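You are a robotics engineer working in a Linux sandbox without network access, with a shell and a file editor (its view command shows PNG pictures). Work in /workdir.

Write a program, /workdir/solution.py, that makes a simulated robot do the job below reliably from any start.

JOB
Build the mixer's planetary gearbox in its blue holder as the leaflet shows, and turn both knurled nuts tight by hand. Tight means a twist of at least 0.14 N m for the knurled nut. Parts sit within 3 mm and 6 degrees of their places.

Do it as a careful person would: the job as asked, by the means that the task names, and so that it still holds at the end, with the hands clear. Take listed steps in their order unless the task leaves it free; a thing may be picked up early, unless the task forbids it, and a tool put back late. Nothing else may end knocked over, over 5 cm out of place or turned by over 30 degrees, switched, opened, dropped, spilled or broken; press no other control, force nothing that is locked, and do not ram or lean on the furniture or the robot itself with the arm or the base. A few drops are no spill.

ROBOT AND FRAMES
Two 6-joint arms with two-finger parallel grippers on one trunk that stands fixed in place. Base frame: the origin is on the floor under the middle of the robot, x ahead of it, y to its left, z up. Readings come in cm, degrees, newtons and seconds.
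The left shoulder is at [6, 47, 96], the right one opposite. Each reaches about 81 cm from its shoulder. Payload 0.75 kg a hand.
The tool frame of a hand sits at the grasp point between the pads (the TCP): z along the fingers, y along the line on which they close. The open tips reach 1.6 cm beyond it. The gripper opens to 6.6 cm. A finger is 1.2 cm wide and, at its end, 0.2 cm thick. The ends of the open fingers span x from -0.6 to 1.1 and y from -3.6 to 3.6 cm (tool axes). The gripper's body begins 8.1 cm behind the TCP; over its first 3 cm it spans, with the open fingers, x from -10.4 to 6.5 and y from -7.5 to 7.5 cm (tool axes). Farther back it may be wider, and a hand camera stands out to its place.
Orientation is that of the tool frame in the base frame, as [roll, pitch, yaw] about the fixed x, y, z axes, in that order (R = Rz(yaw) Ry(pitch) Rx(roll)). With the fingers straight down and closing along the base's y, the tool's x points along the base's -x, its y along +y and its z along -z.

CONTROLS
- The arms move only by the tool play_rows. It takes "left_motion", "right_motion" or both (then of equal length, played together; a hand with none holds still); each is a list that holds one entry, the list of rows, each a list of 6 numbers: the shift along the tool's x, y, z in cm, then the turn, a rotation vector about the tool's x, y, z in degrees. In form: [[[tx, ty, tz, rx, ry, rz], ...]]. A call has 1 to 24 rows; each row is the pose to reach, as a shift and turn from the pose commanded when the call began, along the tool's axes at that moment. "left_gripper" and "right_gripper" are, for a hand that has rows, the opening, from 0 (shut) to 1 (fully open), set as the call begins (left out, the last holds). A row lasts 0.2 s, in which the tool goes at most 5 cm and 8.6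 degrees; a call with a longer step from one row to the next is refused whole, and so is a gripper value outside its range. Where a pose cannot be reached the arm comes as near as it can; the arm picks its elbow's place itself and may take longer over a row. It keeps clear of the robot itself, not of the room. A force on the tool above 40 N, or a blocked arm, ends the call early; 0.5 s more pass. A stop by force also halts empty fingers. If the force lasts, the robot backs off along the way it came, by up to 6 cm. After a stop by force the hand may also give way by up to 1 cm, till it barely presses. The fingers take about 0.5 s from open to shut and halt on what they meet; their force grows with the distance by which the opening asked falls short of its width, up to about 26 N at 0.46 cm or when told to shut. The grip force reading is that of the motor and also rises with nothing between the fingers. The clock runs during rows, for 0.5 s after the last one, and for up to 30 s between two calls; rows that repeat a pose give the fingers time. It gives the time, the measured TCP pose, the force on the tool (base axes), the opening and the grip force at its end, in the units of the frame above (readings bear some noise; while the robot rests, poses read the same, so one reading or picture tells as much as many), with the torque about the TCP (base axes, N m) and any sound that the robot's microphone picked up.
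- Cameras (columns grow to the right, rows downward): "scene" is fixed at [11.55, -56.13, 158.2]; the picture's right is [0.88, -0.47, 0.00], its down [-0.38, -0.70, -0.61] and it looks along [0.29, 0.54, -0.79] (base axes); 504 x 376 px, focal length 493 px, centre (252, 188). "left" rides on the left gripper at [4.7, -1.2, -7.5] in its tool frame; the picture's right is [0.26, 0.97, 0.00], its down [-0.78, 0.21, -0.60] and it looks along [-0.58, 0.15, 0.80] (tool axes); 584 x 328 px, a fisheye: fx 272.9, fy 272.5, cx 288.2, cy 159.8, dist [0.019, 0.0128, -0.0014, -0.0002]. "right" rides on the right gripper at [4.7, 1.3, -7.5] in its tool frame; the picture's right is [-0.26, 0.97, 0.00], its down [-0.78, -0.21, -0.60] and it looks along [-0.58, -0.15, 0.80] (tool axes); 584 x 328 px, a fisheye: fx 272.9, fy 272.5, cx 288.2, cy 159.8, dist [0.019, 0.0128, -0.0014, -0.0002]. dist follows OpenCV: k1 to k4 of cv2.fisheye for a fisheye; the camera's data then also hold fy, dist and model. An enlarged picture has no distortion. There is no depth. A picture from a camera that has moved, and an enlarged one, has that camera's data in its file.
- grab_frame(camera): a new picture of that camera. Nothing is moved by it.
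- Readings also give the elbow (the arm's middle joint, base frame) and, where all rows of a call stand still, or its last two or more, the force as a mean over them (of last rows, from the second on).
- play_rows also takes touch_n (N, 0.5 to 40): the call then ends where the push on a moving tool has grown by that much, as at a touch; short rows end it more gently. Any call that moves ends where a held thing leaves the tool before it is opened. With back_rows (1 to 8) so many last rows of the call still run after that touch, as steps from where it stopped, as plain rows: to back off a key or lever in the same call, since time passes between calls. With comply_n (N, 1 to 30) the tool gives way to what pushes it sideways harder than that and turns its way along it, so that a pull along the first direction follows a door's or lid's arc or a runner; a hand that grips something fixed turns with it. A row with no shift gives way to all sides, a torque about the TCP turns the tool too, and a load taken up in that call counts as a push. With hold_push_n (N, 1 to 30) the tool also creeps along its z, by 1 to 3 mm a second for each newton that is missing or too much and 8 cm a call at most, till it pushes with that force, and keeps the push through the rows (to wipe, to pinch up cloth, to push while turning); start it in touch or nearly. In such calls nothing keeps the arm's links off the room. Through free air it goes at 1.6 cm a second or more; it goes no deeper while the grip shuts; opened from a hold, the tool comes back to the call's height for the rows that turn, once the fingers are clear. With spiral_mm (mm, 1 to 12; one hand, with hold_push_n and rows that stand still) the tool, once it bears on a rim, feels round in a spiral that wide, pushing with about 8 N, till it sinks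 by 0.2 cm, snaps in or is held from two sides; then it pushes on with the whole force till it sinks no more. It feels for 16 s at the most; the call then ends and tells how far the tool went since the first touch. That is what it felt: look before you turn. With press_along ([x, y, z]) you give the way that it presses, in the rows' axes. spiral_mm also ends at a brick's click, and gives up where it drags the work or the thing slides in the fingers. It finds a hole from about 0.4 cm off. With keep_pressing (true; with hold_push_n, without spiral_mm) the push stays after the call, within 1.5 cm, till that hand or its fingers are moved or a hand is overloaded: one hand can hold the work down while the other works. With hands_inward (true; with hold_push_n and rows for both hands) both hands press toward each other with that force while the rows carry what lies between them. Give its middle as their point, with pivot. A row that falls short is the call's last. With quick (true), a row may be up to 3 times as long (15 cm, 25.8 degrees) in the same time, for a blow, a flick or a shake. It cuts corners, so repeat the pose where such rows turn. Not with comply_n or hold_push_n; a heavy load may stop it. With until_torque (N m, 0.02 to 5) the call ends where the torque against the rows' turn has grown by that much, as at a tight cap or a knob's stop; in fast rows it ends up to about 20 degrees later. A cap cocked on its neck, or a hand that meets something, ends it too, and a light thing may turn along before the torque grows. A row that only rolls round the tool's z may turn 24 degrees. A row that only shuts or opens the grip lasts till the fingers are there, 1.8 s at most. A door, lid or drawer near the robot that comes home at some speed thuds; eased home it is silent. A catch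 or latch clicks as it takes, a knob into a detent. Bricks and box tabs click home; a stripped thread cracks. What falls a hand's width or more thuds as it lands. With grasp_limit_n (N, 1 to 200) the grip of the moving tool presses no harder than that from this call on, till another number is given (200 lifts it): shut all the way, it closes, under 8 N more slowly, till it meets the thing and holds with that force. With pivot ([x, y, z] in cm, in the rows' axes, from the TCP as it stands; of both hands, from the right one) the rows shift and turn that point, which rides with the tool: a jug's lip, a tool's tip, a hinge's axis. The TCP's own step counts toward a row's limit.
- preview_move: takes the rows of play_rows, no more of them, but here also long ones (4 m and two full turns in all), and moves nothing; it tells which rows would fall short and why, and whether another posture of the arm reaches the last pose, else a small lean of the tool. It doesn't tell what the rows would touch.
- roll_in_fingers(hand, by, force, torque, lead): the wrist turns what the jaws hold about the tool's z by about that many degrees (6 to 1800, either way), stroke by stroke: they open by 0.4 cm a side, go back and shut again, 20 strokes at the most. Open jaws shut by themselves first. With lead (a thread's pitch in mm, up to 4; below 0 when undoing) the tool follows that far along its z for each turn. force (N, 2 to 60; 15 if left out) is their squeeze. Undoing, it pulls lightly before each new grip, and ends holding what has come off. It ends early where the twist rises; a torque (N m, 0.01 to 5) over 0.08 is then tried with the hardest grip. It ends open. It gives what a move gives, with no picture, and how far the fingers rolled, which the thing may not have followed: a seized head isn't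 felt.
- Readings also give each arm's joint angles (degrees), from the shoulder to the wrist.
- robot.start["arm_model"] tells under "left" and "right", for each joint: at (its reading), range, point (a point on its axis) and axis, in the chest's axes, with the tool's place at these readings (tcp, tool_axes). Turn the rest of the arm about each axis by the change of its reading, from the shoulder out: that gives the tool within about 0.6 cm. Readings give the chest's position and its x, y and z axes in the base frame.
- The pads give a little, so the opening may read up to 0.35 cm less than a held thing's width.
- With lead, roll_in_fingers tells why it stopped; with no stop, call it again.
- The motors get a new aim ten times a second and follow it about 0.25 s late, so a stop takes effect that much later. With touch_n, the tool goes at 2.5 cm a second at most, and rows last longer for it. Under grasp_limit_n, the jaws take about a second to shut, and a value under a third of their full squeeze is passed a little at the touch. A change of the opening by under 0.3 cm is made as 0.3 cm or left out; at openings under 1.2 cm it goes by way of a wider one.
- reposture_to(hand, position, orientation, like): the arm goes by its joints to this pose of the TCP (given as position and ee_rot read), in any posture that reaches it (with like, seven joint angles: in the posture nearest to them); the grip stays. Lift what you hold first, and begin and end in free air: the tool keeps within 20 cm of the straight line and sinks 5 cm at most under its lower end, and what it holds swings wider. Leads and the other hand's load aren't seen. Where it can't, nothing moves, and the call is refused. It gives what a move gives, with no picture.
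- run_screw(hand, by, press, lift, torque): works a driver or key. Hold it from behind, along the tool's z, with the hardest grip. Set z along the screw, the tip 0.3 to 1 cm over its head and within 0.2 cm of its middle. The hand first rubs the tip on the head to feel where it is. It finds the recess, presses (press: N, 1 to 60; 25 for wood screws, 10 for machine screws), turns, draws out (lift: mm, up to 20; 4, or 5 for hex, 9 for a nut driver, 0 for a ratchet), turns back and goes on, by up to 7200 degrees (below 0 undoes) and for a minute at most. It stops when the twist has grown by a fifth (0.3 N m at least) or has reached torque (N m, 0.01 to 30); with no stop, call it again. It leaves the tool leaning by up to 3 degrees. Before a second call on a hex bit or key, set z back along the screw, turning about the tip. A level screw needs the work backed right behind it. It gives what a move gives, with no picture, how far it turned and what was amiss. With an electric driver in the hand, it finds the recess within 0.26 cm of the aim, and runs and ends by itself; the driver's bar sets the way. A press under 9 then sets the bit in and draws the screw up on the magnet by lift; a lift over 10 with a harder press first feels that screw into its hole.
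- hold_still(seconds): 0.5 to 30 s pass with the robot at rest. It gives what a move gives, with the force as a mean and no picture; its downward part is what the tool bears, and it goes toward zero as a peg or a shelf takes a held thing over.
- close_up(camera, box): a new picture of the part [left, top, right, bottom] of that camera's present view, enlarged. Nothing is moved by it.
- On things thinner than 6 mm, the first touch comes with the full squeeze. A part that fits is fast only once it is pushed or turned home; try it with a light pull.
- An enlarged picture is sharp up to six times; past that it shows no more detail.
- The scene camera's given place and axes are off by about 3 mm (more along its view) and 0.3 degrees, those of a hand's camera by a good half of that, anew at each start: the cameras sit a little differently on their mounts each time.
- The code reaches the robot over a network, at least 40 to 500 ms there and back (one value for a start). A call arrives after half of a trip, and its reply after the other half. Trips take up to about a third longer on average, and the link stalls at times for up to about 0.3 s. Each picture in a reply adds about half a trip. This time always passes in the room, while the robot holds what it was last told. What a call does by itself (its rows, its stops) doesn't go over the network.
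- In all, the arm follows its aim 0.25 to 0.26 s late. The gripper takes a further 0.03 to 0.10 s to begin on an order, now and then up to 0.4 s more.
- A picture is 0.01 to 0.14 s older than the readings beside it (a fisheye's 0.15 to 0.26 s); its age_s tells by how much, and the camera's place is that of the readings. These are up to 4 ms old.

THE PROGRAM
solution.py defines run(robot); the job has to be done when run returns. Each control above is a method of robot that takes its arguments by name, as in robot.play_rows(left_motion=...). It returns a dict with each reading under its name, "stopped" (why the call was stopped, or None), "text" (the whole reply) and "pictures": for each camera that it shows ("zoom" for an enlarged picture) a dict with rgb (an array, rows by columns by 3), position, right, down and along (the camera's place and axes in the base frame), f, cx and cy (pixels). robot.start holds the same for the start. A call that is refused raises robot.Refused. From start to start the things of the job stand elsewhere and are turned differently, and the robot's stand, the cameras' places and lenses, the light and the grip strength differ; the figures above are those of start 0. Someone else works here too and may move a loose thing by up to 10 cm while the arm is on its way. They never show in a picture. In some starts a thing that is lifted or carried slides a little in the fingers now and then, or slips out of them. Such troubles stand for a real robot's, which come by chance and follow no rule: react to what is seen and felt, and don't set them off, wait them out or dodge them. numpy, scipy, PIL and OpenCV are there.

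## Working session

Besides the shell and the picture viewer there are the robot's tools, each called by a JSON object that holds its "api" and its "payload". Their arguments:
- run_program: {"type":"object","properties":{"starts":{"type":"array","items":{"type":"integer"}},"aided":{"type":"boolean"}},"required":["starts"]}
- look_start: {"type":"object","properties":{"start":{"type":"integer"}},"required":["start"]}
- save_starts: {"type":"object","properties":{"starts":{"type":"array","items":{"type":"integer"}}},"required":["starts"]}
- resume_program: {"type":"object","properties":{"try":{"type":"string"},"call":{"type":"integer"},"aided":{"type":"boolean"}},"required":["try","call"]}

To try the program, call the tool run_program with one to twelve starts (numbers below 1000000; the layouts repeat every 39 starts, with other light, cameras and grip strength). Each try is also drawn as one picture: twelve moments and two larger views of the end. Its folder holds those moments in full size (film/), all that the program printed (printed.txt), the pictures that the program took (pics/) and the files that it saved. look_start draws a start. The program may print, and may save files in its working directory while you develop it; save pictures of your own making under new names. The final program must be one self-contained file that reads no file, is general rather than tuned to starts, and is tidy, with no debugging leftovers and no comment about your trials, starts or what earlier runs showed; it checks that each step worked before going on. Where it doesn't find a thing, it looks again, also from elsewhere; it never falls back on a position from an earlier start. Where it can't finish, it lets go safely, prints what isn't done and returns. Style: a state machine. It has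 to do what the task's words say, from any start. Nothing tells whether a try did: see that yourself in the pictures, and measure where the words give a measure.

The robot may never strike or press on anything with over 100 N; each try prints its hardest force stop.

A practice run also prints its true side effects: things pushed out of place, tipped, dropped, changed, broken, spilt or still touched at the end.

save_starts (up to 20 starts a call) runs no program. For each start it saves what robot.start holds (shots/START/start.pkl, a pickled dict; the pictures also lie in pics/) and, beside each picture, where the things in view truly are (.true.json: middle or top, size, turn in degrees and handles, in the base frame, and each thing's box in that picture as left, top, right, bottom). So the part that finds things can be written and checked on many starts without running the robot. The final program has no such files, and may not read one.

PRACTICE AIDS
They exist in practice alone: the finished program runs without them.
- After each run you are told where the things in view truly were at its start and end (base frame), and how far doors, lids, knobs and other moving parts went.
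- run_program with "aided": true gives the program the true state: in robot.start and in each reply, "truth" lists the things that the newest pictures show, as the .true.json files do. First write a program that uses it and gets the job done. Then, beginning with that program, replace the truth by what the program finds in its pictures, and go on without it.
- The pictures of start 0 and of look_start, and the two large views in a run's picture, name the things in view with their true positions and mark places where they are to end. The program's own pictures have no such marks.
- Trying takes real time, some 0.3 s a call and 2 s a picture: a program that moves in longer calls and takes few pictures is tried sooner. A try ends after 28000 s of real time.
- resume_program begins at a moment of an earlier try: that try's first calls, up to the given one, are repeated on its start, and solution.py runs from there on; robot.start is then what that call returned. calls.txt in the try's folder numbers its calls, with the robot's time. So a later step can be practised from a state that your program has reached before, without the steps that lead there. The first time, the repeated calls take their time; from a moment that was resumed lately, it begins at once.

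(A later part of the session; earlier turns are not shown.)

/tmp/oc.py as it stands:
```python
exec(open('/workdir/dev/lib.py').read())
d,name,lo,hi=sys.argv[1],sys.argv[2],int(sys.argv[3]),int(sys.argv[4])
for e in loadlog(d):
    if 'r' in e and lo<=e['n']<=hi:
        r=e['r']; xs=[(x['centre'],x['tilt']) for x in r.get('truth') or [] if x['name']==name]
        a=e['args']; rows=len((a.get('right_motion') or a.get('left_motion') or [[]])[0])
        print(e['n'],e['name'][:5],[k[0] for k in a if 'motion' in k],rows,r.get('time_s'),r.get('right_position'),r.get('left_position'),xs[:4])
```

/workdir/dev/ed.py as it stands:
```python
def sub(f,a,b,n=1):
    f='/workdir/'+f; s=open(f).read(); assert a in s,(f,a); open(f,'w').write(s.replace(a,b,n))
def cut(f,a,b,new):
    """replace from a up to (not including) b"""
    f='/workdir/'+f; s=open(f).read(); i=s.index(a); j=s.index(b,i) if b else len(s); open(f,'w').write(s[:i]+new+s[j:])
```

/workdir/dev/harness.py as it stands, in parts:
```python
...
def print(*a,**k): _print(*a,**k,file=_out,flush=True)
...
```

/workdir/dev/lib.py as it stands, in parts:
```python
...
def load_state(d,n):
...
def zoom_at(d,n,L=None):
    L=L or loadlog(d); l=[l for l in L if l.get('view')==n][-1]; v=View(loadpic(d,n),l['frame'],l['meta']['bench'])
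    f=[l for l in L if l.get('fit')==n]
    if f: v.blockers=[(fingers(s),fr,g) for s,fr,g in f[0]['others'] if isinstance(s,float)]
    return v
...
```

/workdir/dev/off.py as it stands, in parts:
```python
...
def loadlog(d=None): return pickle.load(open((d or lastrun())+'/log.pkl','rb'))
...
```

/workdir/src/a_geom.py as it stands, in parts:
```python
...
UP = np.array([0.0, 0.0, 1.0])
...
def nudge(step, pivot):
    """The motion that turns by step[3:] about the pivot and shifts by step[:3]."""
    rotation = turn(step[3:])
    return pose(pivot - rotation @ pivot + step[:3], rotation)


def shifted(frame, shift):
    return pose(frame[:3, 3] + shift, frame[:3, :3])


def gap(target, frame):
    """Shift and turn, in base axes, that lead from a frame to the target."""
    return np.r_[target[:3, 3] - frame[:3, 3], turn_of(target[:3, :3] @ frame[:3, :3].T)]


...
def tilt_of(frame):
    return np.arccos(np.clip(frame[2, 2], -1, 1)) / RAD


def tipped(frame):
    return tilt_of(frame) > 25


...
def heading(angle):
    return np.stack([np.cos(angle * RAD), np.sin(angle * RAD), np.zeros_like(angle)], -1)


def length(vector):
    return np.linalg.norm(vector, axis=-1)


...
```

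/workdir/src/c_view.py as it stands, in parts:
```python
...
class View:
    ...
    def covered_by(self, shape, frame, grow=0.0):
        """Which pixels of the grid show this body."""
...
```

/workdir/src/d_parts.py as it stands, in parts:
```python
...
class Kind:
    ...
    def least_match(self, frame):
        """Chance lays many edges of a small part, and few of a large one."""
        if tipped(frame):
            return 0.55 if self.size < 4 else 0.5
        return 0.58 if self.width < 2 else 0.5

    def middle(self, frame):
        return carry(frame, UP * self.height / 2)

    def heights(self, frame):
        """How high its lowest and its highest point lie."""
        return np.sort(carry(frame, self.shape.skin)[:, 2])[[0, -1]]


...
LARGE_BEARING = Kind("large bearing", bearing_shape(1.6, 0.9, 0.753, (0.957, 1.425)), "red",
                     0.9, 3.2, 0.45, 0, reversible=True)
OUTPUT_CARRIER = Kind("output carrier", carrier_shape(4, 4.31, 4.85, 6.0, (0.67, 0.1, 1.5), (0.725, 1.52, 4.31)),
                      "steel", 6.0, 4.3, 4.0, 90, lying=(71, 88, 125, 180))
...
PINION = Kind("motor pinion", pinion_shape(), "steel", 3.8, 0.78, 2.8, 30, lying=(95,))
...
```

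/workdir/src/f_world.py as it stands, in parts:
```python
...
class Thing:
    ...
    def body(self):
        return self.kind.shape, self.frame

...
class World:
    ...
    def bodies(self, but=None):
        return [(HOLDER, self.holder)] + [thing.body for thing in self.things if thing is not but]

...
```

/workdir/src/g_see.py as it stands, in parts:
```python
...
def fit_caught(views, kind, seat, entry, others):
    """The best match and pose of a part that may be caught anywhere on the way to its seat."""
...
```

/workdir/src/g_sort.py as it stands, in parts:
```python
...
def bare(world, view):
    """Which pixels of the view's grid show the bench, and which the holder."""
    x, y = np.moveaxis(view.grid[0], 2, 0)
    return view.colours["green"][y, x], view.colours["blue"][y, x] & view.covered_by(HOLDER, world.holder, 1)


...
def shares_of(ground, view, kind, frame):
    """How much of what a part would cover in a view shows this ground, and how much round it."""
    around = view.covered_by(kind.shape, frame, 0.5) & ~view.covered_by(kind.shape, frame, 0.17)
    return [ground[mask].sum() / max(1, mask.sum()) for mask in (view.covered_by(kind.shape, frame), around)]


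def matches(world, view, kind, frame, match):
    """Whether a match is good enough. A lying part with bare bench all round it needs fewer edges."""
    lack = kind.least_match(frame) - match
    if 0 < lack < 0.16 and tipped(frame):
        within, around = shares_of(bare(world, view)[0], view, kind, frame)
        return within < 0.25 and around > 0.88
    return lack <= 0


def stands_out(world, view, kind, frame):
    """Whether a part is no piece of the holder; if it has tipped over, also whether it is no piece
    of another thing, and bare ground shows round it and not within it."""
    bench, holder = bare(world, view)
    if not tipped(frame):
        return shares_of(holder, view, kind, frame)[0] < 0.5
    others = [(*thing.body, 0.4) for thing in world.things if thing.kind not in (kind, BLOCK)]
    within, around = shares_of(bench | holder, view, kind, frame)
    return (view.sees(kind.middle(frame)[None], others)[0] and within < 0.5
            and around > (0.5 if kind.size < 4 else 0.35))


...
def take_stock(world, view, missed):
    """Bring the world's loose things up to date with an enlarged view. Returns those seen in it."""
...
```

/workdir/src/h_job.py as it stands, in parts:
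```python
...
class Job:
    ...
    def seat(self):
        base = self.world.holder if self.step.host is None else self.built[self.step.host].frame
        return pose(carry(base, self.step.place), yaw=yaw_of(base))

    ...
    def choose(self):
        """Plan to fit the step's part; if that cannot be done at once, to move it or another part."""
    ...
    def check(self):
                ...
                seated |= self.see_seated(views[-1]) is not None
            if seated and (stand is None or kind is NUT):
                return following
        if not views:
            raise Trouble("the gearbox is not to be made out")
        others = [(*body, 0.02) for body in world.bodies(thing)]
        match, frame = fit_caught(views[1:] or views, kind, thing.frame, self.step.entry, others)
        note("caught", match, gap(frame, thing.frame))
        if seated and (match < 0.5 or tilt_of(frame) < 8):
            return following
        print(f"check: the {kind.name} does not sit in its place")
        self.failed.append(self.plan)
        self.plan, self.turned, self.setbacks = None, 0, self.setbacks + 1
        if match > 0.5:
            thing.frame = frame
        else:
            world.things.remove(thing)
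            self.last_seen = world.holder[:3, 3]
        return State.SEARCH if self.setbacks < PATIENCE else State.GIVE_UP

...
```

View /workdir/v/a.png

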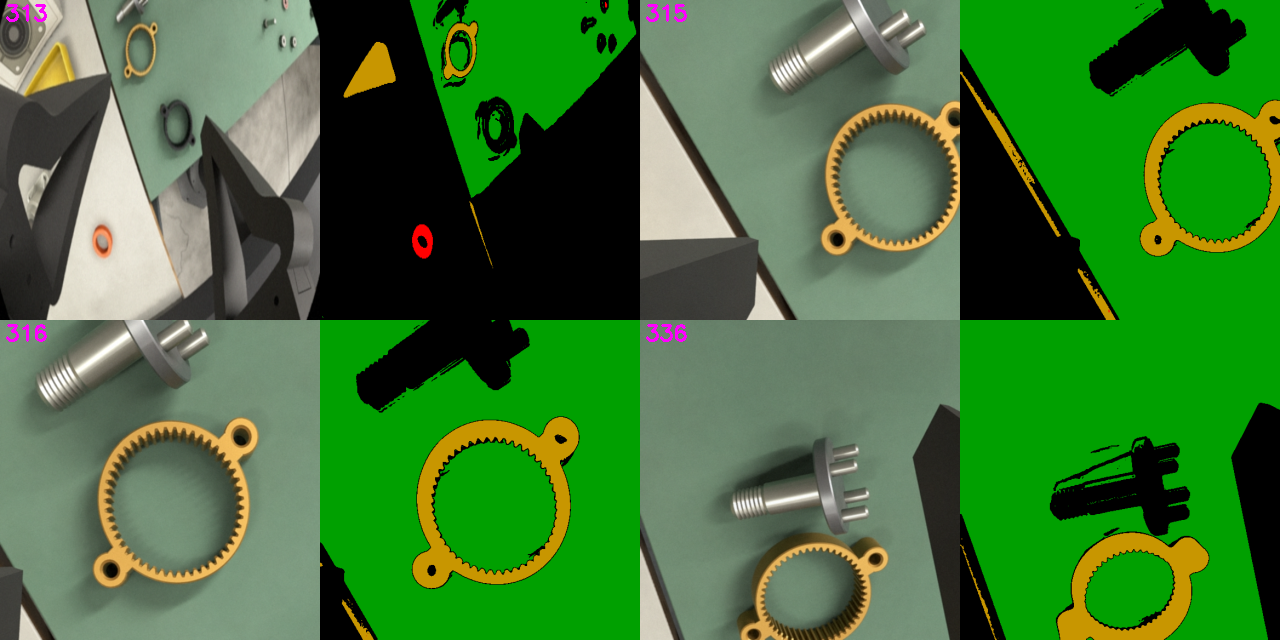

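```bash
cd /workdir; cat > /tmp/p2.py <<'E'
exec(open('/workdir/dev/ed.py').read())
cut('src/g_sort.py','def matches','def stands_out','''def matches(world, view, kind, frame, match):
    """Whether a match is good enough. A lying part needs fewer edges if its outline just fills what
    neither the bench nor a known thing explains."""
    lack = kind.least_match(frame) - match
    if 0 < lack < 0.16 and tipped(frame):
        known = [view.covered_by(*body, 0.2) for body in world.bodies() if body[0] is not kind.shape]
        within, around = shares_of(np.any([bare(world, view)[0], *known], 0), view, kind, frame)
        return within < 0.3 and around > 0.85
    return lack <= 0


''')
E
python3 /tmp/p2.py; cat > /tmp/id2.py <<'E'
exec(open('/workdir/dev/lib.py').read())
import time,io,contextlib
def ts(d,st,ns,kind):
    L=loadlog(d)
    for n in ns:
        j=load_state(d,st); w=j.world; w.things=[t for t in w.things if t.kind is not kind]
        t0=time.time()
        with contextlib.redirect_stdout(io.StringIO()) as o: s=take_stock(w,zoom_at(d,n,L),[kind])
        print(d[5:],n,[(t.kind.name,t.middle,round(tilt_of(t.frame))) for t in s],'%.1f s'%(time.time()-t0),[l.strip()[:60] for l in o.getvalue().split('\n') if kind.name in l][:2])
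ts('runs/051_start127',291,(301,302,303),OUTPUT_CARRIER)
ts('runs/052_start127',392,(315,316,336),OUTPUT_CARRIER)
ts('runs/051_start120',778,(791,792,795,796,797,845),PINION)
d='runs/051_start46'; L=loadlog(d); j=load_state(d,269); w=j.world; th=j.built[1]
vs=[]
for n in (267,269):
    v=zoom_at(d,n,L); v.frame=[l for l in L if l.get('fit')==n][-1]['frame']; vs.append(v)
others=[(*b,0.02) for b in w.bodies(th)]
for views in (vs,vs[:1],vs[1:]):
    m,f=fit_caught(views,th.kind,th.frame,0.9,others); print(m,gap(f,th.frame),tilt_of(f))
E
python3 /tmp/id2.py
```

```text
051_start127 301 [('short bronze ring gear', array([52.43, 25.12, 74.41]), 1)] 22.9 s ['ident 7.4 tall black ring gear:0/0.80/0.00 black planet carr', 'ident 4.3 output carrier:90/0.28/0.00 output carrier:70/0.24']
051_start127 302 [] 12.8 s ['ident 4.2 output carrier:76/0.51/0.00 output carrier:88/0.47', 'ident 6.0 output carrier:69/0.38/0.00 motor pinion:0/0.34/0.']
051_start127 303 [] 6.3 s ['ident 4.8 output carrier:124/0.47/0.00 output carrier:89/0.4']
052_start127 315 [('short bronze ring gear', array([52.41, 24.89, 74.31]), 0)] 11.5 s ['ident 6.6 steel planet:0/0.28/0.00 motor pinion:0/0.25/0.00 ']
052_start127 316 [('short bronze ring gear', array([52.4 , 24.88, 74.31]), 1)] 11.3 s ['ident 6.6 motor pinion:0/0.38/0.00 steel planet:0/0.36/0.00 ']
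052_start127 336 [('short bronze ring gear', array([52.24, 25.09, 74.49]), 1), ('output carrier', array([57.59, 24.62, 75.34]), 71)] 18.4 s ['ident 11.2 short bronze ring gear:1/0.77/1.92 output carrier', 'ident 6.9 output carrier:71/0.50/0.34 steel planet:0/0.37/0.']
051_start120 791 [] 2.9 s ['ident 4.0 motor pinion:94/0.43/0.00 motor pinion:95/0.31/0.0']
051_start120 792 [] 3.4 s ['ident 4.3 motor pinion:98/0.54/0.00 motor pinion:101/0.50/0.', 'ident 0.9 motor pinion:0/0.21/0.00']
051_start120 795 [('motor pinion', array([36.73, 18.69, 74.04]), 94)] 3.2 s ['ident 4.0 motor pinion:94/0.46/0.14 motor pinion:93/0.37/0.0']
051_start120 796 [] 3.2 s ['ident 5.8 motor pinion:99/0.81/0.00 motor pinion:95/0.62/0.0', 'ident 0.9 motor pinion:0/0.24/0.00']
051_start120 797 [] 3.4 s ['ident 4.6 motor pinion:99/0.50/0.00 end cover:0/0.32/0.00 mo', 'ident 0.9 motor pinion:0/0.21/0.00']
051_start120 845 [('motor pinion', array([36.69, 18.72, 73.97]), 104)] 2.8 s ['ident 4.2 motor pinion:104/0.57/0.24 motor pinion:96/0.33/0.']
0.7158154716268974 [  0.06  -0.16   0.59 -16.02  -6.78  -3.78] 17.39553545959252
0.7223031725508502 [  0.06  -0.12   0.5  -14.12  -7.09  -1.2 ] 15.804860576880897
0.7319115221030658 [  0.05  -0.14   0.48 -13.84  -5.5   -1.25] 14.88871091980742
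```

```bash
cd /workdir; cat src/a_geom.py | sed -n 1,122p; cat > /tmp/id3.py <<'E'
exec(open('/workdir/dev/lib.py').read())
d='runs/051_start46'; j=load_state(d,269); w=j.world; th=j.built.pop(); th.fitted=False; f0=th.frame
for a in range(0,360,45):
    th.frame=nudge(np.r_[0,0,0.5,heading(float(a))*17],f0[:3,3])@f0
    th.frame=shifted(th.frame,UP*(f0[2,3]-th.kind.heights(th.frame)[0]))
    j.failed=[]; j.setbacks=0; th in w.things or w.things.append(th)
    try:
        j.choose(); p=j.plan; print(a,p.thing.kind.name,p.arm.name,p.lean,p.pick_yaw,p.place_yaw,round(p.cost,1),p.fits)
    except Trouble as e: print(a,e)
E
python3 /tmp/id3.py
```

```text
import collections
import contextlib
import enum
import functools
import itertools
import math
from dataclasses import dataclass, field, replace

import cv2
import numpy as np
from scipy import ndimage
from scipy.optimize import least_squares, nnls
from scipy.spatial import ConvexHull
from scipy.spatial.transform import Rotation

# ----------------------------------------------------------------------------------------------
# Frames. Lengths are in cm, angles in degrees, poses are 4 x 4 matrices.
# ----------------------------------------------------------------------------------------------

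RAD = np.pi / 180
BENCH = 74.0
UP = np.array([0.0, 0.0, 1.0])


def turn(vector):
    return cv2.Rodrigues(np.asarray(vector, float) * RAD)[0]


def turn_of(matrix):
    return Rotation.from_matrix(matrix).as_rotvec(degrees=True)


def about_y(angle):
    cos, sin = math.cos(angle * RAD), math.sin(angle * RAD)
    return np.array([[cos, 0, sin], [0, 1, 0], [-sin, 0, cos]])


def about_z(angle):
    cos, sin = math.cos(angle * RAD), math.sin(angle * RAD)
    return np.array([[cos, -sin, 0], [sin, cos, 0], [0, 0, 1]])


def pose(position=(0, 0, 0), rotation=None, yaw=0.0):
    result = np.eye(4)
    result[:3, :3] = about_z(yaw) if rotation is None else rotation
    result[:3, 3] = position
    return result


def inverse(frame):
    return pose(-frame[:3, :3].T @ frame[:3, 3], frame[:3, :3].T)


def carry(frame, points):
    return np.asarray(points, float) @ frame[:3, :3].T + frame[:3, 3]


def nudge(step, pivot):
    """The motion that turns by step[3:] about the pivot and shifts by step[:3]."""
    rotation = turn(step[3:])
    return pose(pivot - rotation @ pivot + step[:3], rotation)


def shifted(frame, shift):
    return pose(frame[:3, 3] + shift, frame[:3, :3])


def gap(target, frame):
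    """Shift and turn, in base axes, that lead from a frame to the target."""
    return np.r_[target[:3, 3] - frame[:3, 3], turn_of(target[:3, :3] @ frame[:3, :3].T)]


def between(start, end, share):
    step = gap(end, start) * share
    return pose(start[:3, 3] + step[:3], turn(step[3:]) @ start[:3, :3])


def yaw_of(frame):
    return np.arctan2(frame[1, 0] - frame[0, 1], frame[0, 0] + frame[1, 1]) / RAD


def tilt_of(frame):
    return np.arccos(np.clip(frame[2, 2], -1, 1)) / RAD


def tipped(frame):
    return tilt_of(frame) > 25


def on_its_side(frame):
    return 25 < tilt_of(frame) < 155


def tilted_to(frame, tilt, pivot):
    """The frame with another tilt in the same direction."""
    axis = unit(np.cross(UP, frame[:3, 2]))
    return nudge(np.r_[0, 0, 0, axis * (tilt - tilt_of(frame))], pivot) @ frame


def unspun(frame):
    """The frame spun about its z till its y is level, or for a standing one, along the base's."""
    axis = frame[:3, 2]
    side = unit(np.cross(UP, axis) if on_its_side(frame) else np.cross(axis, (1, 0, 0)))
    return pose(frame[:3, 3], np.stack([np.cross(side, axis), side, axis], 1))


def wrap(angle, period=360.0):
    return (angle + period / 2) % period - period / 2


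def heading(angle):
    return np.stack([np.cos(angle * RAD), np.sin(angle * RAD), np.zeros_like(angle)], -1)


def length(vector):
    return np.linalg.norm(vector, axis=-1)


def unit(vector):
    return vector / (length(vector)[..., None] + 1e-12)


0 large bearing left -35 90 90 2.6 True
45 large bearing left -35 120 90 4.1 True
90 output carrier left -10 0 0 0.3 False
135 large bearing right -40 240 260 4.1 True
180 large bearing left -20 90 110 3.9 True
225 large bearing left -10 120 0 4.8 False
270 large bearing left -30 180 90 4.9 True
315 output carrier left -10 0 0 0.3 False
```

```bash
cd /workdir; sed -n 203,215p runs/051_start46/notes.txt | grep -v turned | cut -c1-700; python3 /tmp/oc.py runs/051_start46 "large ball bearing" 296 322 | cut -c1-140 | awk 'NR%2==0'; for d in runs/04[0-9]* runs/05*; do grep -l "large bearing does not\|large bearing is not in" $d/notes.txt; done
```

```text
296: seen [ 0.03 -0.02 -4.63 -0.39 -0.13  0.36] over entry 0.43
326: down 0.43/0.04/0 0.45/0.03/0 0.41/0.17/1 0.18/0.14/1 0.00/0.26/5 -0.01/0.24/2 0.01/0.07/2 0.02/0.14/1 0.02/0.16/1 0.02/0.14/2 0.01/0.08/3 -0.01/0.11/5 -0.03/0.12/4 -0.09/0.10/6 -0.10/0.04/2 -0.11/0.04/4 -0.11/0.04/3 -0.12/0.04/4 -0.19/0.11/4 -0.21/0.11/4 -0.58/0.13/0 -0.90/0.17/1 -1.56/0.23/-1 -2.08/0.23/-1 -2.27/0.08/-0 -2.73/0.13/-0 -3.01/0.08/-0 -3.25/0.03/-0 -3.56/0.02/1 -3.82/0.07/0 -3.92/0.05/0 left -0.02
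327: gearbox 0.71 484 [ 0.01  0.04 -0.01 -0.23 -0.01  0.1 ]
327: grip 0.79 [ 0.01 -0.01  0.04 -0.26 -0.22  0.11]
327: seen [-0.04 -0.06 -0.3  -1.33  0.26 -1.  ] over entry -3.90
332: gearbox 0.68 533 [-0.07 -0.04 -0.01  0.03 -0.26  0.18]
332: placed 0.83 [0.   0.05 0.07 0.2  0.38 0.99]
   TRUTH [50.1, 0.5, 77.8] [74.8, 80.8] tilt 0 seat z 74.80 
332: T 3 598
332: == steel planet right -25 0 210 0.61  [ 35.78 -19.46  74.6 ] 0.00
336: locate steel planet 0.83 [-0.02 -0.26  0.1   0.    0.08 -0.14]
297 play_ ['l'] 2 514.7 [29.76, -47.66, 104.26] [49.94, 0.81, 85.13] [([50.2, 0.4, 79.1], 14)]
299 play_ ['l'] 2 516.8 [29.75, -47.66, 104.26] [49.99, 0.73, 84.86] [([50.2, 0.4, 79.1], 14)]
301 play_ ['l'] 2 518.9 [29.75, -47.66, 104.26] [49.99, 0.64, 84.67] [([50.2, 0.5, 79.0], 17)]
303 play_ ['l'] 2 520.9 [29.75, -47.66, 104.26] [49.81, 0.86, 84.7] [([50.1, 0.5, 79.0], 17)]
305 play_ ['l'] 2 523.0 [29.75, -47.66, 104.26] [49.8, 0.86, 84.7] [([50.1, 0.5, 79.0], 17)]
307 play_ ['l'] 2 525.4 [29.75, -47.66, 104.26] [49.93, 0.73, 84.67] [([50.1, 0.5, 79.0], 16)]
309 play_ ['l'] 2 527.5 [29.75, -47.66, 104.26] [49.91, 0.75, 84.59] [([50.1, 0.5, 79.0], 16)]
311 play_ ['l'] 2 529.6 [29.75, -47.66, 104.26] [49.89, 0.79, 84.57] [([50.1, 0.5, 79.0], 16)]
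313 play_ ['l'] 2 531.8 [29.75, -47.66, 104.26] [49.89, 0.79, 84.56] [([50.1, 0.5, 79.0], 16)]
315 play_ ['l'] 2 533.9 [29.75, -47.66, 104.26] [49.9, 0.73, 84.47] [([50.1, 0.5, 78.9], 13)]
317 play_ ['l'] 2 536.0 [29.75, -47.66, 104.26] [49.78, 0.95, 83.78] [([50.0, 0.6, 78.6], 0)]
319 play_ ['l'] 2 538.1 [29.75, -47.66, 104.26] [49.76, 0.99, 82.6] [([50.0, 0.6, 78.6], 0)]
321 play_ ['l'] 2 540.2 [29.75, -47.66, 104.26] [49.93, 0.98, 81.95] [([50.2, 0.6, 78.6], 0)]
```

```bash
cd /workdir; cat > /tmp/p3.py <<'E'
exec(open('/workdir/dev/ed.py').read())
sub('src/h_job.py','''        if seated and (match < 0.5 or tilt_of(frame) < 8):
            return following
''','''        if seated and (match < 0.5 or tilt_of(frame) < 8):
            return following
        if kind is LARGE_BEARING and match > 0.5 and length((kind.middle(frame) - self.seat[:3, 3])[:2]) < 0.3:
            return following  # it is cocked in its bore, and the carrier's shaft will right it
''')
E
python3 /tmp/p3.py; cat src/b_shape.py; grep -n "note(\"\|show_truth\|nut_truth\|trace\|note(arm" src/*.py | wc -l; awk 'length>110 && !/note\(/ {print FILENAME": "FNR": "length}' src/*.py
```

```text
# ----------------------------------------------------------------------------------------------
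# Shapes: edges to look for, and solids that hide them or stand in the way.
# ----------------------------------------------------------------------------------------------


class Shape:
    def __init__(self, spacing=0.12):
        self.spacing = spacing
        self.points = np.zeros((0, 3))
        self.tangents = np.zeros((0, 3))
        self.barrels = []
        self.tubes = []
        self.hulls = []
        self.corners = []

    def add(self, points, tangents):
        self.points = np.vstack([self.points, points])
        self.tangents = np.vstack([self.tangents, np.broadcast_to(tangents, np.shape(points))])
        return self

    def line(self, start, end):
        start, end = np.array(start, float), np.array(end, float)
        count = max(1, round(length(end - start) / self.spacing))
        along = (np.arange(count)[:, None] + 0.5) / count
        return self.add(start + along * (end - start), unit(end - start))

    def outline(self, corners, z):
        for start, end in zip(corners, np.roll(corners, 1, axis=0)):
            self.line([*start[:2], z], [*end[:2], z])
        return self

    def circle(self, radius, z, at=(0, 0), angles=None):
        if angles is None:
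            count = max(12, round(2 * np.pi * radius / self.spacing))
            angles = (np.arange(count) + 0.5) * 360 / count
        return self.add(heading(angles) * radius + [*at, z], heading(angles + 90))

    def barrel(self, radius, low, high, at=(0, 0)):
        """The two sides of an upright cylinder, wherever it is seen from."""
        count = max(2, round((high - low) / self.spacing))
        heights = low + (np.arange(count) + 0.5) / count * (high - low)
        self.barrels.append((np.array([*at, 0.0]), radius, heights))
        return self

    def tube(self, radius, low, high, bore=0.0, at=(0, 0)):
        self.tubes.append((*at, radius, bore, low, high))
        return self

    def drum(self, radius, low, high, bore=0.0):
        self.tube(radius, low, high, bore).barrel(radius, low, high)
        return self.circle(radius, low).circle(radius, high)

    def pin(self, radius, low, high, at=(0, 0)):
        """An upright rod with a chamfered end."""
        self.tube(radius, low, high - 0.1, at=at).barrel(radius, low, high - 0.1, at)
        return self.circle(radius - 0.09, high, at).circle(radius, high - 0.1, at)

    def teeth(self, count, tip, root, z):
        for angle in np.arange(count) * 360 / count:
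            out, side = heading(angle), heading(angle + 90)
            self.add([out * tip + UP * z], side)
            for way in (-0.065, 0.065):
                self.add([out * (tip + root) / 2 + side * way + UP * z],
                         unit(out * (tip - root) - side * way))
        return self

    def hull(self, corners):
        self.corners.append(np.asarray(corners, float))
        self.hulls.append(np.unique(ConvexHull(corners).equations.round(6), axis=0))
        return self

    def box(self, xs, ys, zs):
        return self.hull(np.array(list(itertools.product(xs, ys, zs)), float))

    def skin(self):
        """Points spread over its solids."""
        points = []
        for x, y, radius, bore, low, high in self.tubes:
            for out in np.arange(radius, bore, -0.5):
                count = int(out * 16) + 4
                rim = heading(np.arange(count) * 360 / count) * out + (x, y, 0)
                levels = np.linspace(high, low, int((high - low) / 0.4) + 2)
                points += [rim + UP * z for z in levels[:None if out == radius else 1]]
        for corners in self.corners:
            for start, end in itertools.combinations(corners, 2):
                points.append(np.linspace(start, end, int(length(end - start) / 0.5) + 2))
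        return np.unique(np.vstack(points).round(3), axis=0)

    def edges(self, eye):
        """Edge points and their directions, for an eye given in the shape's frame."""
        points, tangents = [self.points], [self.tangents]
        for centre, radius, heights in self.barrels:
            towards = eye[:2] - centre[:2]
            if length(towards) > radius + 0.5:
                middle = np.arctan2(towards[1], towards[0]) / RAD
                half = np.arccos(radius / length(towards)) / RAD
                for side in (middle - half, middle + half):
                    points.append(centre + heading(side) * radius + heights[:, None] * UP)
                    tangents.append(np.tile(UP, (len(heights), 1)))
        return np.vstack(points), np.vstack(tangents)

    def hides(self, points, eye, grow):
        """Which points, in the shape's frame, lie behind its solids grown by so much."""
        rays = eye - points
        rays[np.abs(rays) < 1e-9] = 1e-9
        hidden = np.zeros(len(points), bool)
        for x, y, radius, bore, low, high in self.tubes:
            ends = (np.array([[low - grow], [high + grow]]) - points[:, 2]) / rays[:, 2]
            first, last = np.maximum(ends.min(0), 0), np.minimum(ends.max(0), 1)
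            start, slope = points[:, :2] - (x, y), rays[:, :2]
            nearest = np.clip(-(start * slope).sum(1) / (slope ** 2).sum(1), first, last)
            least, at_first, at_last = (
                length(start + slope * t[:, None]) for t in (nearest, first, last))
            hidden |= ((first < last) & (least < radius + grow)
                       & (np.maximum(at_first, at_last) > bore - grow * (bore > 0)))
        for planes in self.hulls:
            rate = rays @ planes[:, :3].T + 1e-12
            cross = (grow - planes[:, 3] - points @ planes[:, :3].T) / rate
            first = np.where(rate < 0, cross, 0).max(1, initial=0)
            last = np.where(rate > 0, cross, 1).min(1, initial=1)
            hidden |= first < last
        return hidden

    def distance(self, points):
        """About how far points, in the shape's frame, are from its solids."""
        nearest = np.full(len(points), 99.0)
        for x, y, radius, bore, low, high in self.tubes:
            out = length(points[:, :2] - (x, y))
            across = np.maximum(out - radius, bore - out) if bore else out - radius
            upright = np.maximum(low - points[:, 2], points[:, 2] - high)
            outside = np.hypot(np.maximum(across, 0), np.maximum(upright, 0))
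            nearest = np.minimum(nearest, outside + np.minimum(np.maximum(across, upright), 0))
        for planes in self.hulls:
            nearest = np.minimum(nearest, (points @ planes[:, :3].T + planes[:, 3]).max(1))
        return nearest


26
src/d_parts.py: 143: 113
src/f_world.py: 100: 116
src/f_world.py: 189: 111
src/f_world.py: 244: 112
src/f_world.py: 382: 111
src/g_see.py: 156: 117
src/g_see.py: 171: 113
src/g_sort.py: 20: 113
src/g_sort.py: 70: 113
src/g_sort.py: 124: 111
src/g_sort.py: 167: 115
src/h_job.py: 177: 113
src/h_job.py: 379: 111
src/h_job.py: 495: 111
```

```bash
cd /workdir; grep -l Traceback runs/04*/printed.txt runs/05*/printed.txt runs/04*/notes.txt runs/05*/notes.txt; for d in runs/047* runs/048* runs/051*; do grep -h ": tight\|: strokes" $d/notes.txt | awk -v d=${d#runs/} '/strokes/{s=$3" "$4} /tight/{$1="";$2=""; print d, s, $0}' ; done | cut -c1-170
```

```text
047_start88 right -20   -0.01 [0.07 0.14 0.09 0.15 0.15 0.2 0.16]
047_start88 left 30   0.03 [0.1 0.18 0.13 0.12 0.15 0.17 0.16]
047_start89 right -15   -0.02 [0.07 0.1 0.21 0.17 0.17 0.18 0.18]
047_start89 left -15   -0.02 [0.07 0.13 0.11 0.25 0.21 0.17 0.19]
047_start90 right -5   0.02 [0.16 0.16 0.25 0.27 0.25 0.26 0.33]
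047_start90 left -5   -0.01 [0.09 0.16 0.28 0.21 0.19 0.22 0.24]
047_start91 left -25   0.05 [0.15 0.22 0.13 0.15 0.14 0.15 0.15]
047_start91 right -25   -0.01 [0.06 0.08 0.16 0.16 0.27 0.19 0.21]
047_start96 left -20   0.06 [0.09 0.13 0.15 0.13 0.19 0.15 0.12]
047_start96 left -5   0.01 [0.06 0.09 0.2 0.23 0.25 0.27 0.22]
048_start117 right -15   0.02 [0.09 0.13 0.21 0.22 0.23 0.21 0.21]
048_start117 right -30   0.02 [0.08 0.09 0.21 0.21 0.19 0.21 0.22]
048_start172 left -10   0.01 [0.08 0.06 0.18 0.17 0.14 0.11 0.14]
048_start172 left 0   0.01 [0.07 0.13 0.18 0.18 0.18 0.18 0.18]
048_start84 right -10   0.01 [0.09 0.15 0.14 0.17 0.2 0.17 0.19]
048_start84 right 0   0.02 [0.11 0.12 0.17 0.13 0.12 0.12 0.11 0.08 0.09 0.07 0.1 0.09 0.07 0.09 0.11 0.07 0.07 0.07 0.07 0.08]
048_start87 right -5   0.03 [0.13 0.16 0.12 0.12 0.12 0.1 0.09 0.09 0.07 0.1 0.07 0.08 0.08 0.11 0.1 0.14 0.11 0.12 0.14 0.17]
048_start87 left -5   0.02 [0.08 0.16 0.1 0.15 0.13 0.18 0.18]
048_start93 left -15   0.04 [0.1 0.06 0.07 0.14 0.22 0.29 0.26]
048_start93 left -10   0.05 [0.16 0.22 0.18 0.17 0.19 0.14 0.22]
051_start118 right 15   0.01 [0.07 0.11 0.17 0.11 0.13 0.21 0.17]
051_start118 right 0   -0.03 [0.09 0.07 0.16 0.23 0.21 0.24 0.29]
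051_start119 left -5   0.01 [0.21 0.14 0.14 0.18 0.17 0.16 0.16]
051_start119 right -10   0.01 [0.12 0.12 0.13 0.21 0.22 0.18 0.18]
051_start120 left -10   0.03 [0.14 0.21 0.18 0.17 0.17 0.14 0.13]
051_start120 left 0   0.00 [0.07 0.11 0.24 0.16 0.19 0.16 0.11]
051_start121 left -10   0.01 [0.14 0.21 0.28 0.2 0.32 0.22 0.25]
051_start121 left 0   -0.05 [0.12 0.09 0.09 0.15 0.23 0.32 0.32]
051_start122 right -5   0.02 [0.07 0.12 0.08 0.09 0.09 0.09 0.08 0.07 0.07 0.09 0.1 0.1 0.1 0.08 0.11 0.11 0.12 0.09 0.12 0.17]
051_start122 left -5   0.01 [0.1 0.12 0.09 0.08 0.07 0.07 0.08 0.13 0.08 0.1 0.11 0.13 0.09 0.14 0.14 0.13 0.14 0.12 0.2 0.17]
051_start129 right -10   0.00 [0.07 0.12 0.13 0.16 0.14 0.11 0.13 0.12 0.1 0.07 0.08 0.1 0.07 0.08 0.12 0.07 0.1 0.12 0.07 0.11]
051_start129 left -5   -0.01 [0.07 0.09 0.18 0.27 0.25 0.2 0.24]
051_start46 right -15   0.01 [0.08 0.12 0.15 0.18 0.15 0.09 0.09]
051_start46 left -15   0.04 [0.1 0.13 0.11 0.11 0.11 0.13 0.15 0.13 0.06 0.12 0.13 0.14 0.12 0.15 0.13 0.18]
```

```bash
cd /workdir; for r in 051_start129 051_start121; do awk '/: strokes/{n++} n>=2' runs/$r/notes.txt | grep -E "stroke|truth|tight" | sed -E 's/ +/ /g' | awk '/: strokes/{k++} k==1' | cut -c1-150 | tail -42; echo; done
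```

```text
1021: strokes right -10 280 30
1038: stroke 2040 0 [-0.09 0.16 0. ] [ 9.2 9.9 -2.2] 2.77 [-0.05 -0.02 -0.06 -0.08 0.02 -0.26] [0. 0. 0.]
1040: stroke 2040 0 [-0.09 0.18 -0.02] [ 8.7 10.1 -1.9] 2.77 [-0. -0.01 0.02 -0.05 -0.2 -0.1 ] [0. 0. 0.]
1042: stroke 2040 0 [0.03 0.07 0. ] [ 8.5 9.4 -1.5] 2.77 [-0.07 0.02 -0.08 0.02 -0.02 -0.07] [0. 0. 0.]
1045: stroke 2040 200 [-0.2 0.17 0. ] [ 8.1 9.6 -0.7] 1.85 [ 0.08 0. 0.02 -0.02 -0.1 -0.27] [0. 0. 0.]
1049: stroke 2070 200 [-0.17 0.14 0. ] [ 8.1 9. -0.5] 1.88 [-0.02 0.02 -0.06 0.09 -0.04 -0.57] [-0.04 -0. 0. ]
1053: stroke 2100 200 [-0.19 0.17 0.03] [ 9.2 10.8 -2.2] 1.82 [-0.03 -0.03 0.03 -0.04 0.11 -0.23] [-0.04 -0. 0. ]
1057: stroke 2130 200 [-0.2 0.16 0.04] [7.9 8.9 0.2] 1.85 [ 0.03 0.02 -0.03 0.24 0. -0.26] [-0.04 -0. 0. ]
1061: stroke 2160 200 [-0.17 0.1 0.07] [ 7.3 8.6 -2.5] 1.88 [ 0.08 -0.01 0.02 0.33 -0.23 -0.71] [-0.04 -0. 0. ]
1065: stroke 2190 200 [-0.14 0.18 0.12] [ 9.7 10.3 -2.1] 1.85 [ 0.06 -0.09 0.02 -0.02 0.22 -0.71] [-0.04 -0. 0. ]
1072: stroke 2220 200 [ 0.14 -0.01 0.13] [ 6.3 6.3 -2.4] 1.85 [-0.02 -0.08 -0.06 -0.06 0.3 -0.98] [-0.04 -0. 0. ]
1076: stroke 2250 200 [-0.08 0.2 0.16] [ 9.3 8.9 -2.2] 1.85 [-0.01 0. 0.03 0.25 -0.04 -0.74] [-0.04 -0. 0. ]
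1080: stroke 2280 200 [0.02 0.02 0.14] [ 8.2 8.7 -4. ] 1.85 [-0. -0.03 -0.03 -0.23 0.35 -0.54] [-0.04 -0. 0. ]
1084: stroke 2310 200 [-0.1 0.23 0.11] [10. 10.5 -2. ] 1.85 [-0.03 -0.04 -0.07 -0.03 0.06 -0.63] [-0.04 -0. 0. ]
1088: stroke 2340 200 [-0.14 0.24 0.13] [ 9.3 11.2 -2.4] 1.85 [-0. -0.03 0.08 0.07 0.02 -0.52] [-0.04 -0. 0. ]
1092: stroke 2370 200 [-0.1 0.21 0.12] [ 9. 10.6 -1.5] 1.85 [ 0.01 0.01 0.06 -0.01 0.05 -0.4 ] [-0.04 -0. 0. ]
1098: stroke 2400 200 [-0.09 0.22 0.1 ] [ 9.5 11.4 -1.7] 1.85 [ 0.01 -0. 0.04 -0.14 -0.07 -0.54] [-0.04 -0. 0. ]
1102: stroke 2430 200 [-0.11 0.24 0.07] [ 8.9 10.7 -1.9] 1.85 [ 0.01 -0.04 -0. 0.07 0.15 -0.41] [-0.04 -0. 0. ]
1106: stroke 2460 200 [-0.08 0.24 0.08] [ 9.4 10.1 -2.4] 1.85 [-0.02 -0.04 -0. 0.12 0.03 -0.64] [-0.04 -0. 0. ]
1110: stroke 2490 200 [-0.05 0.09 0.1 ] [ 5. 5. -3.9] 1.88 [ 0.04 0.06 0.05 0.11 0.24 -0.37] [-0.04 -0. 0. ]
1114: stroke 2520 200 [-0.1 0.18 0.07] [ 9.4 10.7 -1.9] 1.88 [ 0.02 -0. 0. 0.02 0.27 -0.27] [-0.04 -0. 0. ]
1118: stroke 2550 200 [-0.1 0.22 0.08] [ 9.6 9.6 -1.7] 1.88 [-0.01 -0.1 -0.03 0.08 -0.06 -0.67] [-0.04 -0. 0. ]
1125: stroke 2580 200 [-0.11 0.22 0.12] [ 8.6 10.3 -1.2] 1.88 [-0.01 -0.02 -0. 0.01 -0.02 -0.31] [-0.04 -0. 0. ]
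1129: stroke 2610 200 [-0.08 0.25 0.07] [10.1 11. -0.6] 1.88 [-0. 0. 0.01 0.03 0.09 -0.49] [-0.04 -0. 0. ]
1133: stroke 2640 200 [-0.08 0.24 0.1 ] [ 9. 10. -0.9] 1.88 [-0. -0.05 -0.03 0.07 0.17 -0.48] [-0.04 -0. 0. ]
1137: stroke 2670 200 [-0.13 0.24 0.12] [ 8.7 10.5 -1.1] 1.88 [ 0.01 0.01 0.04 -0.01 0.2 -0.25] [-0.04 -0. 0. ]
1141: stroke 2700 200 [-0.1 0.25 0.07] [10.3 11.4 -1.5] 1.88 [-0.01 0. -0.01 0.18 0.13 -0.29] [-0.04 -0. 0. ]
1145: stroke 2730 200 [-0.13 0.26 0.11] [ 9.9 10.9 -1.8] 1.88 [-0.04 -0.05 -0.01 0.21 0.22 -0.28] [-0.04 -0. 0. ]
1147: tight 0.00 [0.07 0.12 0.13 0.16 0.14 0.11 0.13 0.12 0.1 0.07 0.08 0.1 0.07 0.08 0.12 0.07 0.1 0.12 0.07 0.11]

1328: strokes left -10 110 30
1357: stroke 2040 0 [0.13 0.06 0. ] [ 2.8 -4.8 0.5] 2.76 [ 0.03 0.15 0.16 -0.08 0.05 -0.17] [0. 0. 0.]
1360: stroke 2040 0 [-0.05 -0.19 0.01] [-10.9 10. 0.4] 2.76 [ 0.11 -0.02 0.12 -0.1 -0.15 -0.34] [0. 0. 0.]
1363: stroke 2040 0 [-0.05 -0.2 0.07] [-10.8 9.4 -0.4] 2.76 [-0.05 0.09 -0.05 -0. -0.16 -0.33] [0. 0. 0.]
1373: stroke 2040 200 [-0.1 -0.33 0.04] [-9.2 9.8 -2.1] 1.86 [ 0.01 -0.08 0.11 -0.04 0.34 -0.22] [0. 0. 0.]
1381: stroke 2070 200 [-0.06 -0.34 0.06] [-10.2 9.1 -1.4] 1.86 [ 0.01 0.03 0.14 0.14 0.22 -0.1 ] [-0.01 0.04 0. ]
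1389: stroke 2100 200 [-0.14 -0.37 0.03] [-8.4 8.5 -0.9] 1.89 [ 0.05 0.08 0.05 0.02 0.03 -0.27] [-0.01 0.04 0. ]
1393: stroke 2130 200 [-0.07 -0.27 0.06] [-10.7 9.7 0.2] 1.86 [ 0.02 0.06 -0.02 0.11 -0.08 -0.25] [-0.01 0.04 0. ]
1397: stroke 2160 200 [-0.12 -0.19 0.15] [-11.1 9.1 -0.4] 1.86 [ 0.01 0.08 -0.04 0.2 -0.19 -0.63] [-0.01 0.04 0. ]
1402: stroke 2190 200 [-0.16 -0.19 0.22] [-11.2 12. 0.7] 1.86 [ 0.01 -0.02 0.01 -0.25 -0.64 -0.85] [-0.01 0.04 0. ]
1408: stroke 2220 200 [-0.1 -0.15 0.29] [-9.9 9.9 0.7] 1.86 [ 0. -0. -0.08 0.2 -0.1 -1.29] [-0.01 0.04 0. ]
1412: stroke 2250 200 [0.19 0.08 0.21] [-3.2 3.2 2.8] 1.86 [-0.02 -0.01 -0.06 -0.02 -0.28 -1.55] [-0.01 0.04 0. ]
1416: stroke 2280 200 [-0.07 -0.21 0.33] [-10.4 9.7 0.1] 1.86 [-0. -0.09 0.01 -0.14 -0.46 -1.42] [-0.01 0.04 0. ]
1420: stroke 2310 200 [-0.08 -0.16 0.23] [-9.7 7.1 -0.1] 1.86 [ 0.02 0.11 -0.04 0.19 -0.2 -1.47] [-0.01 0.04 0. ]
1425: stroke 2340 200 [-0.12 -0.27 0.26] [-9.8 9. -0.5] 1.86 [-0.03 -0.05 -0. -0.22 -0.25 -1.25] [-0.01 0.04 0. ]
1427: tight 0.01 [0.14 0.21 0.28 0.2 0.32 0.22 0.25]
```

```bash
cd /workdir; for d in runs/0[345]*; do c=$(grep -cE "^ +[0-9]+ truth" $d/notes.txt 2>/dev/null); t=$(grep -c ": tight" $d/notes.txt 2>/dev/null); [ "${t:-0}" -gt 0 ] && echo -n "${d#runs/}:$c/$t "; done; echo; python3 - <<'E'
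import pickle
L=pickle.load(open('/workdir/runs/051_start129/log.pkl','rb'))
for l in L:
    if l.get('name')=='close_up' and l['n']>1030 and l['n']<1160:
        t=l['r'].get('truth'); print(l['n'],len(t),[x['name'][:9] for x in t][:20])
print(t[0])
E
```

```text
031_start1:0/4 036_start1:0/1 038_start1:24/2 040_start14:0/2 040_start3:0/2 040_start5:0/2 042_start39:0/1 042_start41:0/2 042_start43:0/2 042_start47:0/2 042_start54:0/2 042_start58:0/1 047_start88:0/2 047_start89:0/2 047_start90:0/2 047_start91:0/2 047_start96:0/2 048_start117:0/2 048_start172:0/2 048_start84:0/2 048_start87:0/2 048_start93:0/2 051_start118:0/2 051_start119:0/2 051_start120:0/2 051_start121:0/2 051_start122:0/2 051_start129:0/2 051_start46:0/2 
1068 16 ['gearbox h', 'large bal', 'output ca', 'black pla', 'motor pin', 'steel pla', 'steel pla', 'steel pla', 'steel pla', 'bronze pl', 'bronze pl', 'bronze pl', 'tall blac', 'short bro', 'gearbox e', 'small bal']
1069 16 ['gearbox h', 'large bal', 'output ca', 'black pla', 'motor pin', 'steel pla', 'steel pla', 'steel pla', 'steel pla', 'bronze pl', 'bronze pl', 'bronze pl', 'tall blac', 'short bro', 'gearbox e', 'small bal']
1095 16 ['gearbox h', 'large bal', 'output ca', 'black pla', 'motor pin', 'steel pla', 'steel pla', 'steel pla', 'steel pla', 'bronze pl', 'bronze pl', 'bronze pl', 'tall blac', 'short bro', 'gearbox e', 'small bal']
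1096 16 ['gearbox h', 'large bal', 'output ca', 'black pla', 'motor pin', 'steel pla', 'steel pla', 'steel pla', 'steel pla', 'bronze pl', 'bronze pl', 'bronze pl', 'tall blac', 'short bro', 'gearbox e', 'small bal']
1121 16 ['gearbox h', 'large bal', 'output ca', 'black pla', 'motor pin', 'steel pla', 'steel pla', 'steel pla', 'steel pla', 'bronze pl', 'bronze pl', 'bronze pl', 'tall blac', 'short bro', 'gearbox e', 'small bal']
1122 16 ['gearbox h', 'large bal', 'output ca', 'black pla', 'motor pin', 'steel pla', 'steel pla', 'steel pla', 'steel pla', 'bronze pl', 'bronze pl', 'bronze pl', 'tall blac', 'short bro', 'gearbox e', 'small bal']
1150 16 ['gearbox h', 'large bal', 'output ca', 'black pla', 'motor pin', 'steel pla', 'steel pla', 'steel pla', 'steel pla', 'bronze pl', 'bronze pl', 'bronze pl', 'tall blac', 'short bro', 'gearbox e', 'small bal']
1151 16 ['gearbox h', 'large bal', 'output ca', 'black pla', 'motor pin', 'steel pla', 'steel pla', 'steel pla', 'steel pla', 'bronze pl', 'bronze pl', 'bronze pl', 'tall blac', 'short bro', 'gearbox e', 'small bal']
1155 16 ['gearbox h', 'large bal', 'output ca', 'black pla', 'motor pin', 'steel pla', 'steel pla', 'steel pla', 'steel pla', 'bronze pl', 'bronze pl', 'bronze pl', 'tall blac', 'short bro', 'gearbox e', 'small bal']
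1158 16 ['gearbox h', 'large bal', 'output ca', 'black pla', 'motor pin', 'steel pla', 'steel pla', 'steel pla', 'steel pla', 'bronze pl', 'bronze pl', 'bronze pl', 'tall blac', 'short bro', 'gearbox e', 'small bal']
{'name': 'gearbox housing', 'centre': [45.1, 0.5, 80.2], 'size': [8.1, 5.6, 7.5], 'yaw': 88.0, 'tilt': 0, 'foot_top_z': [76.4, 83.9]}
```

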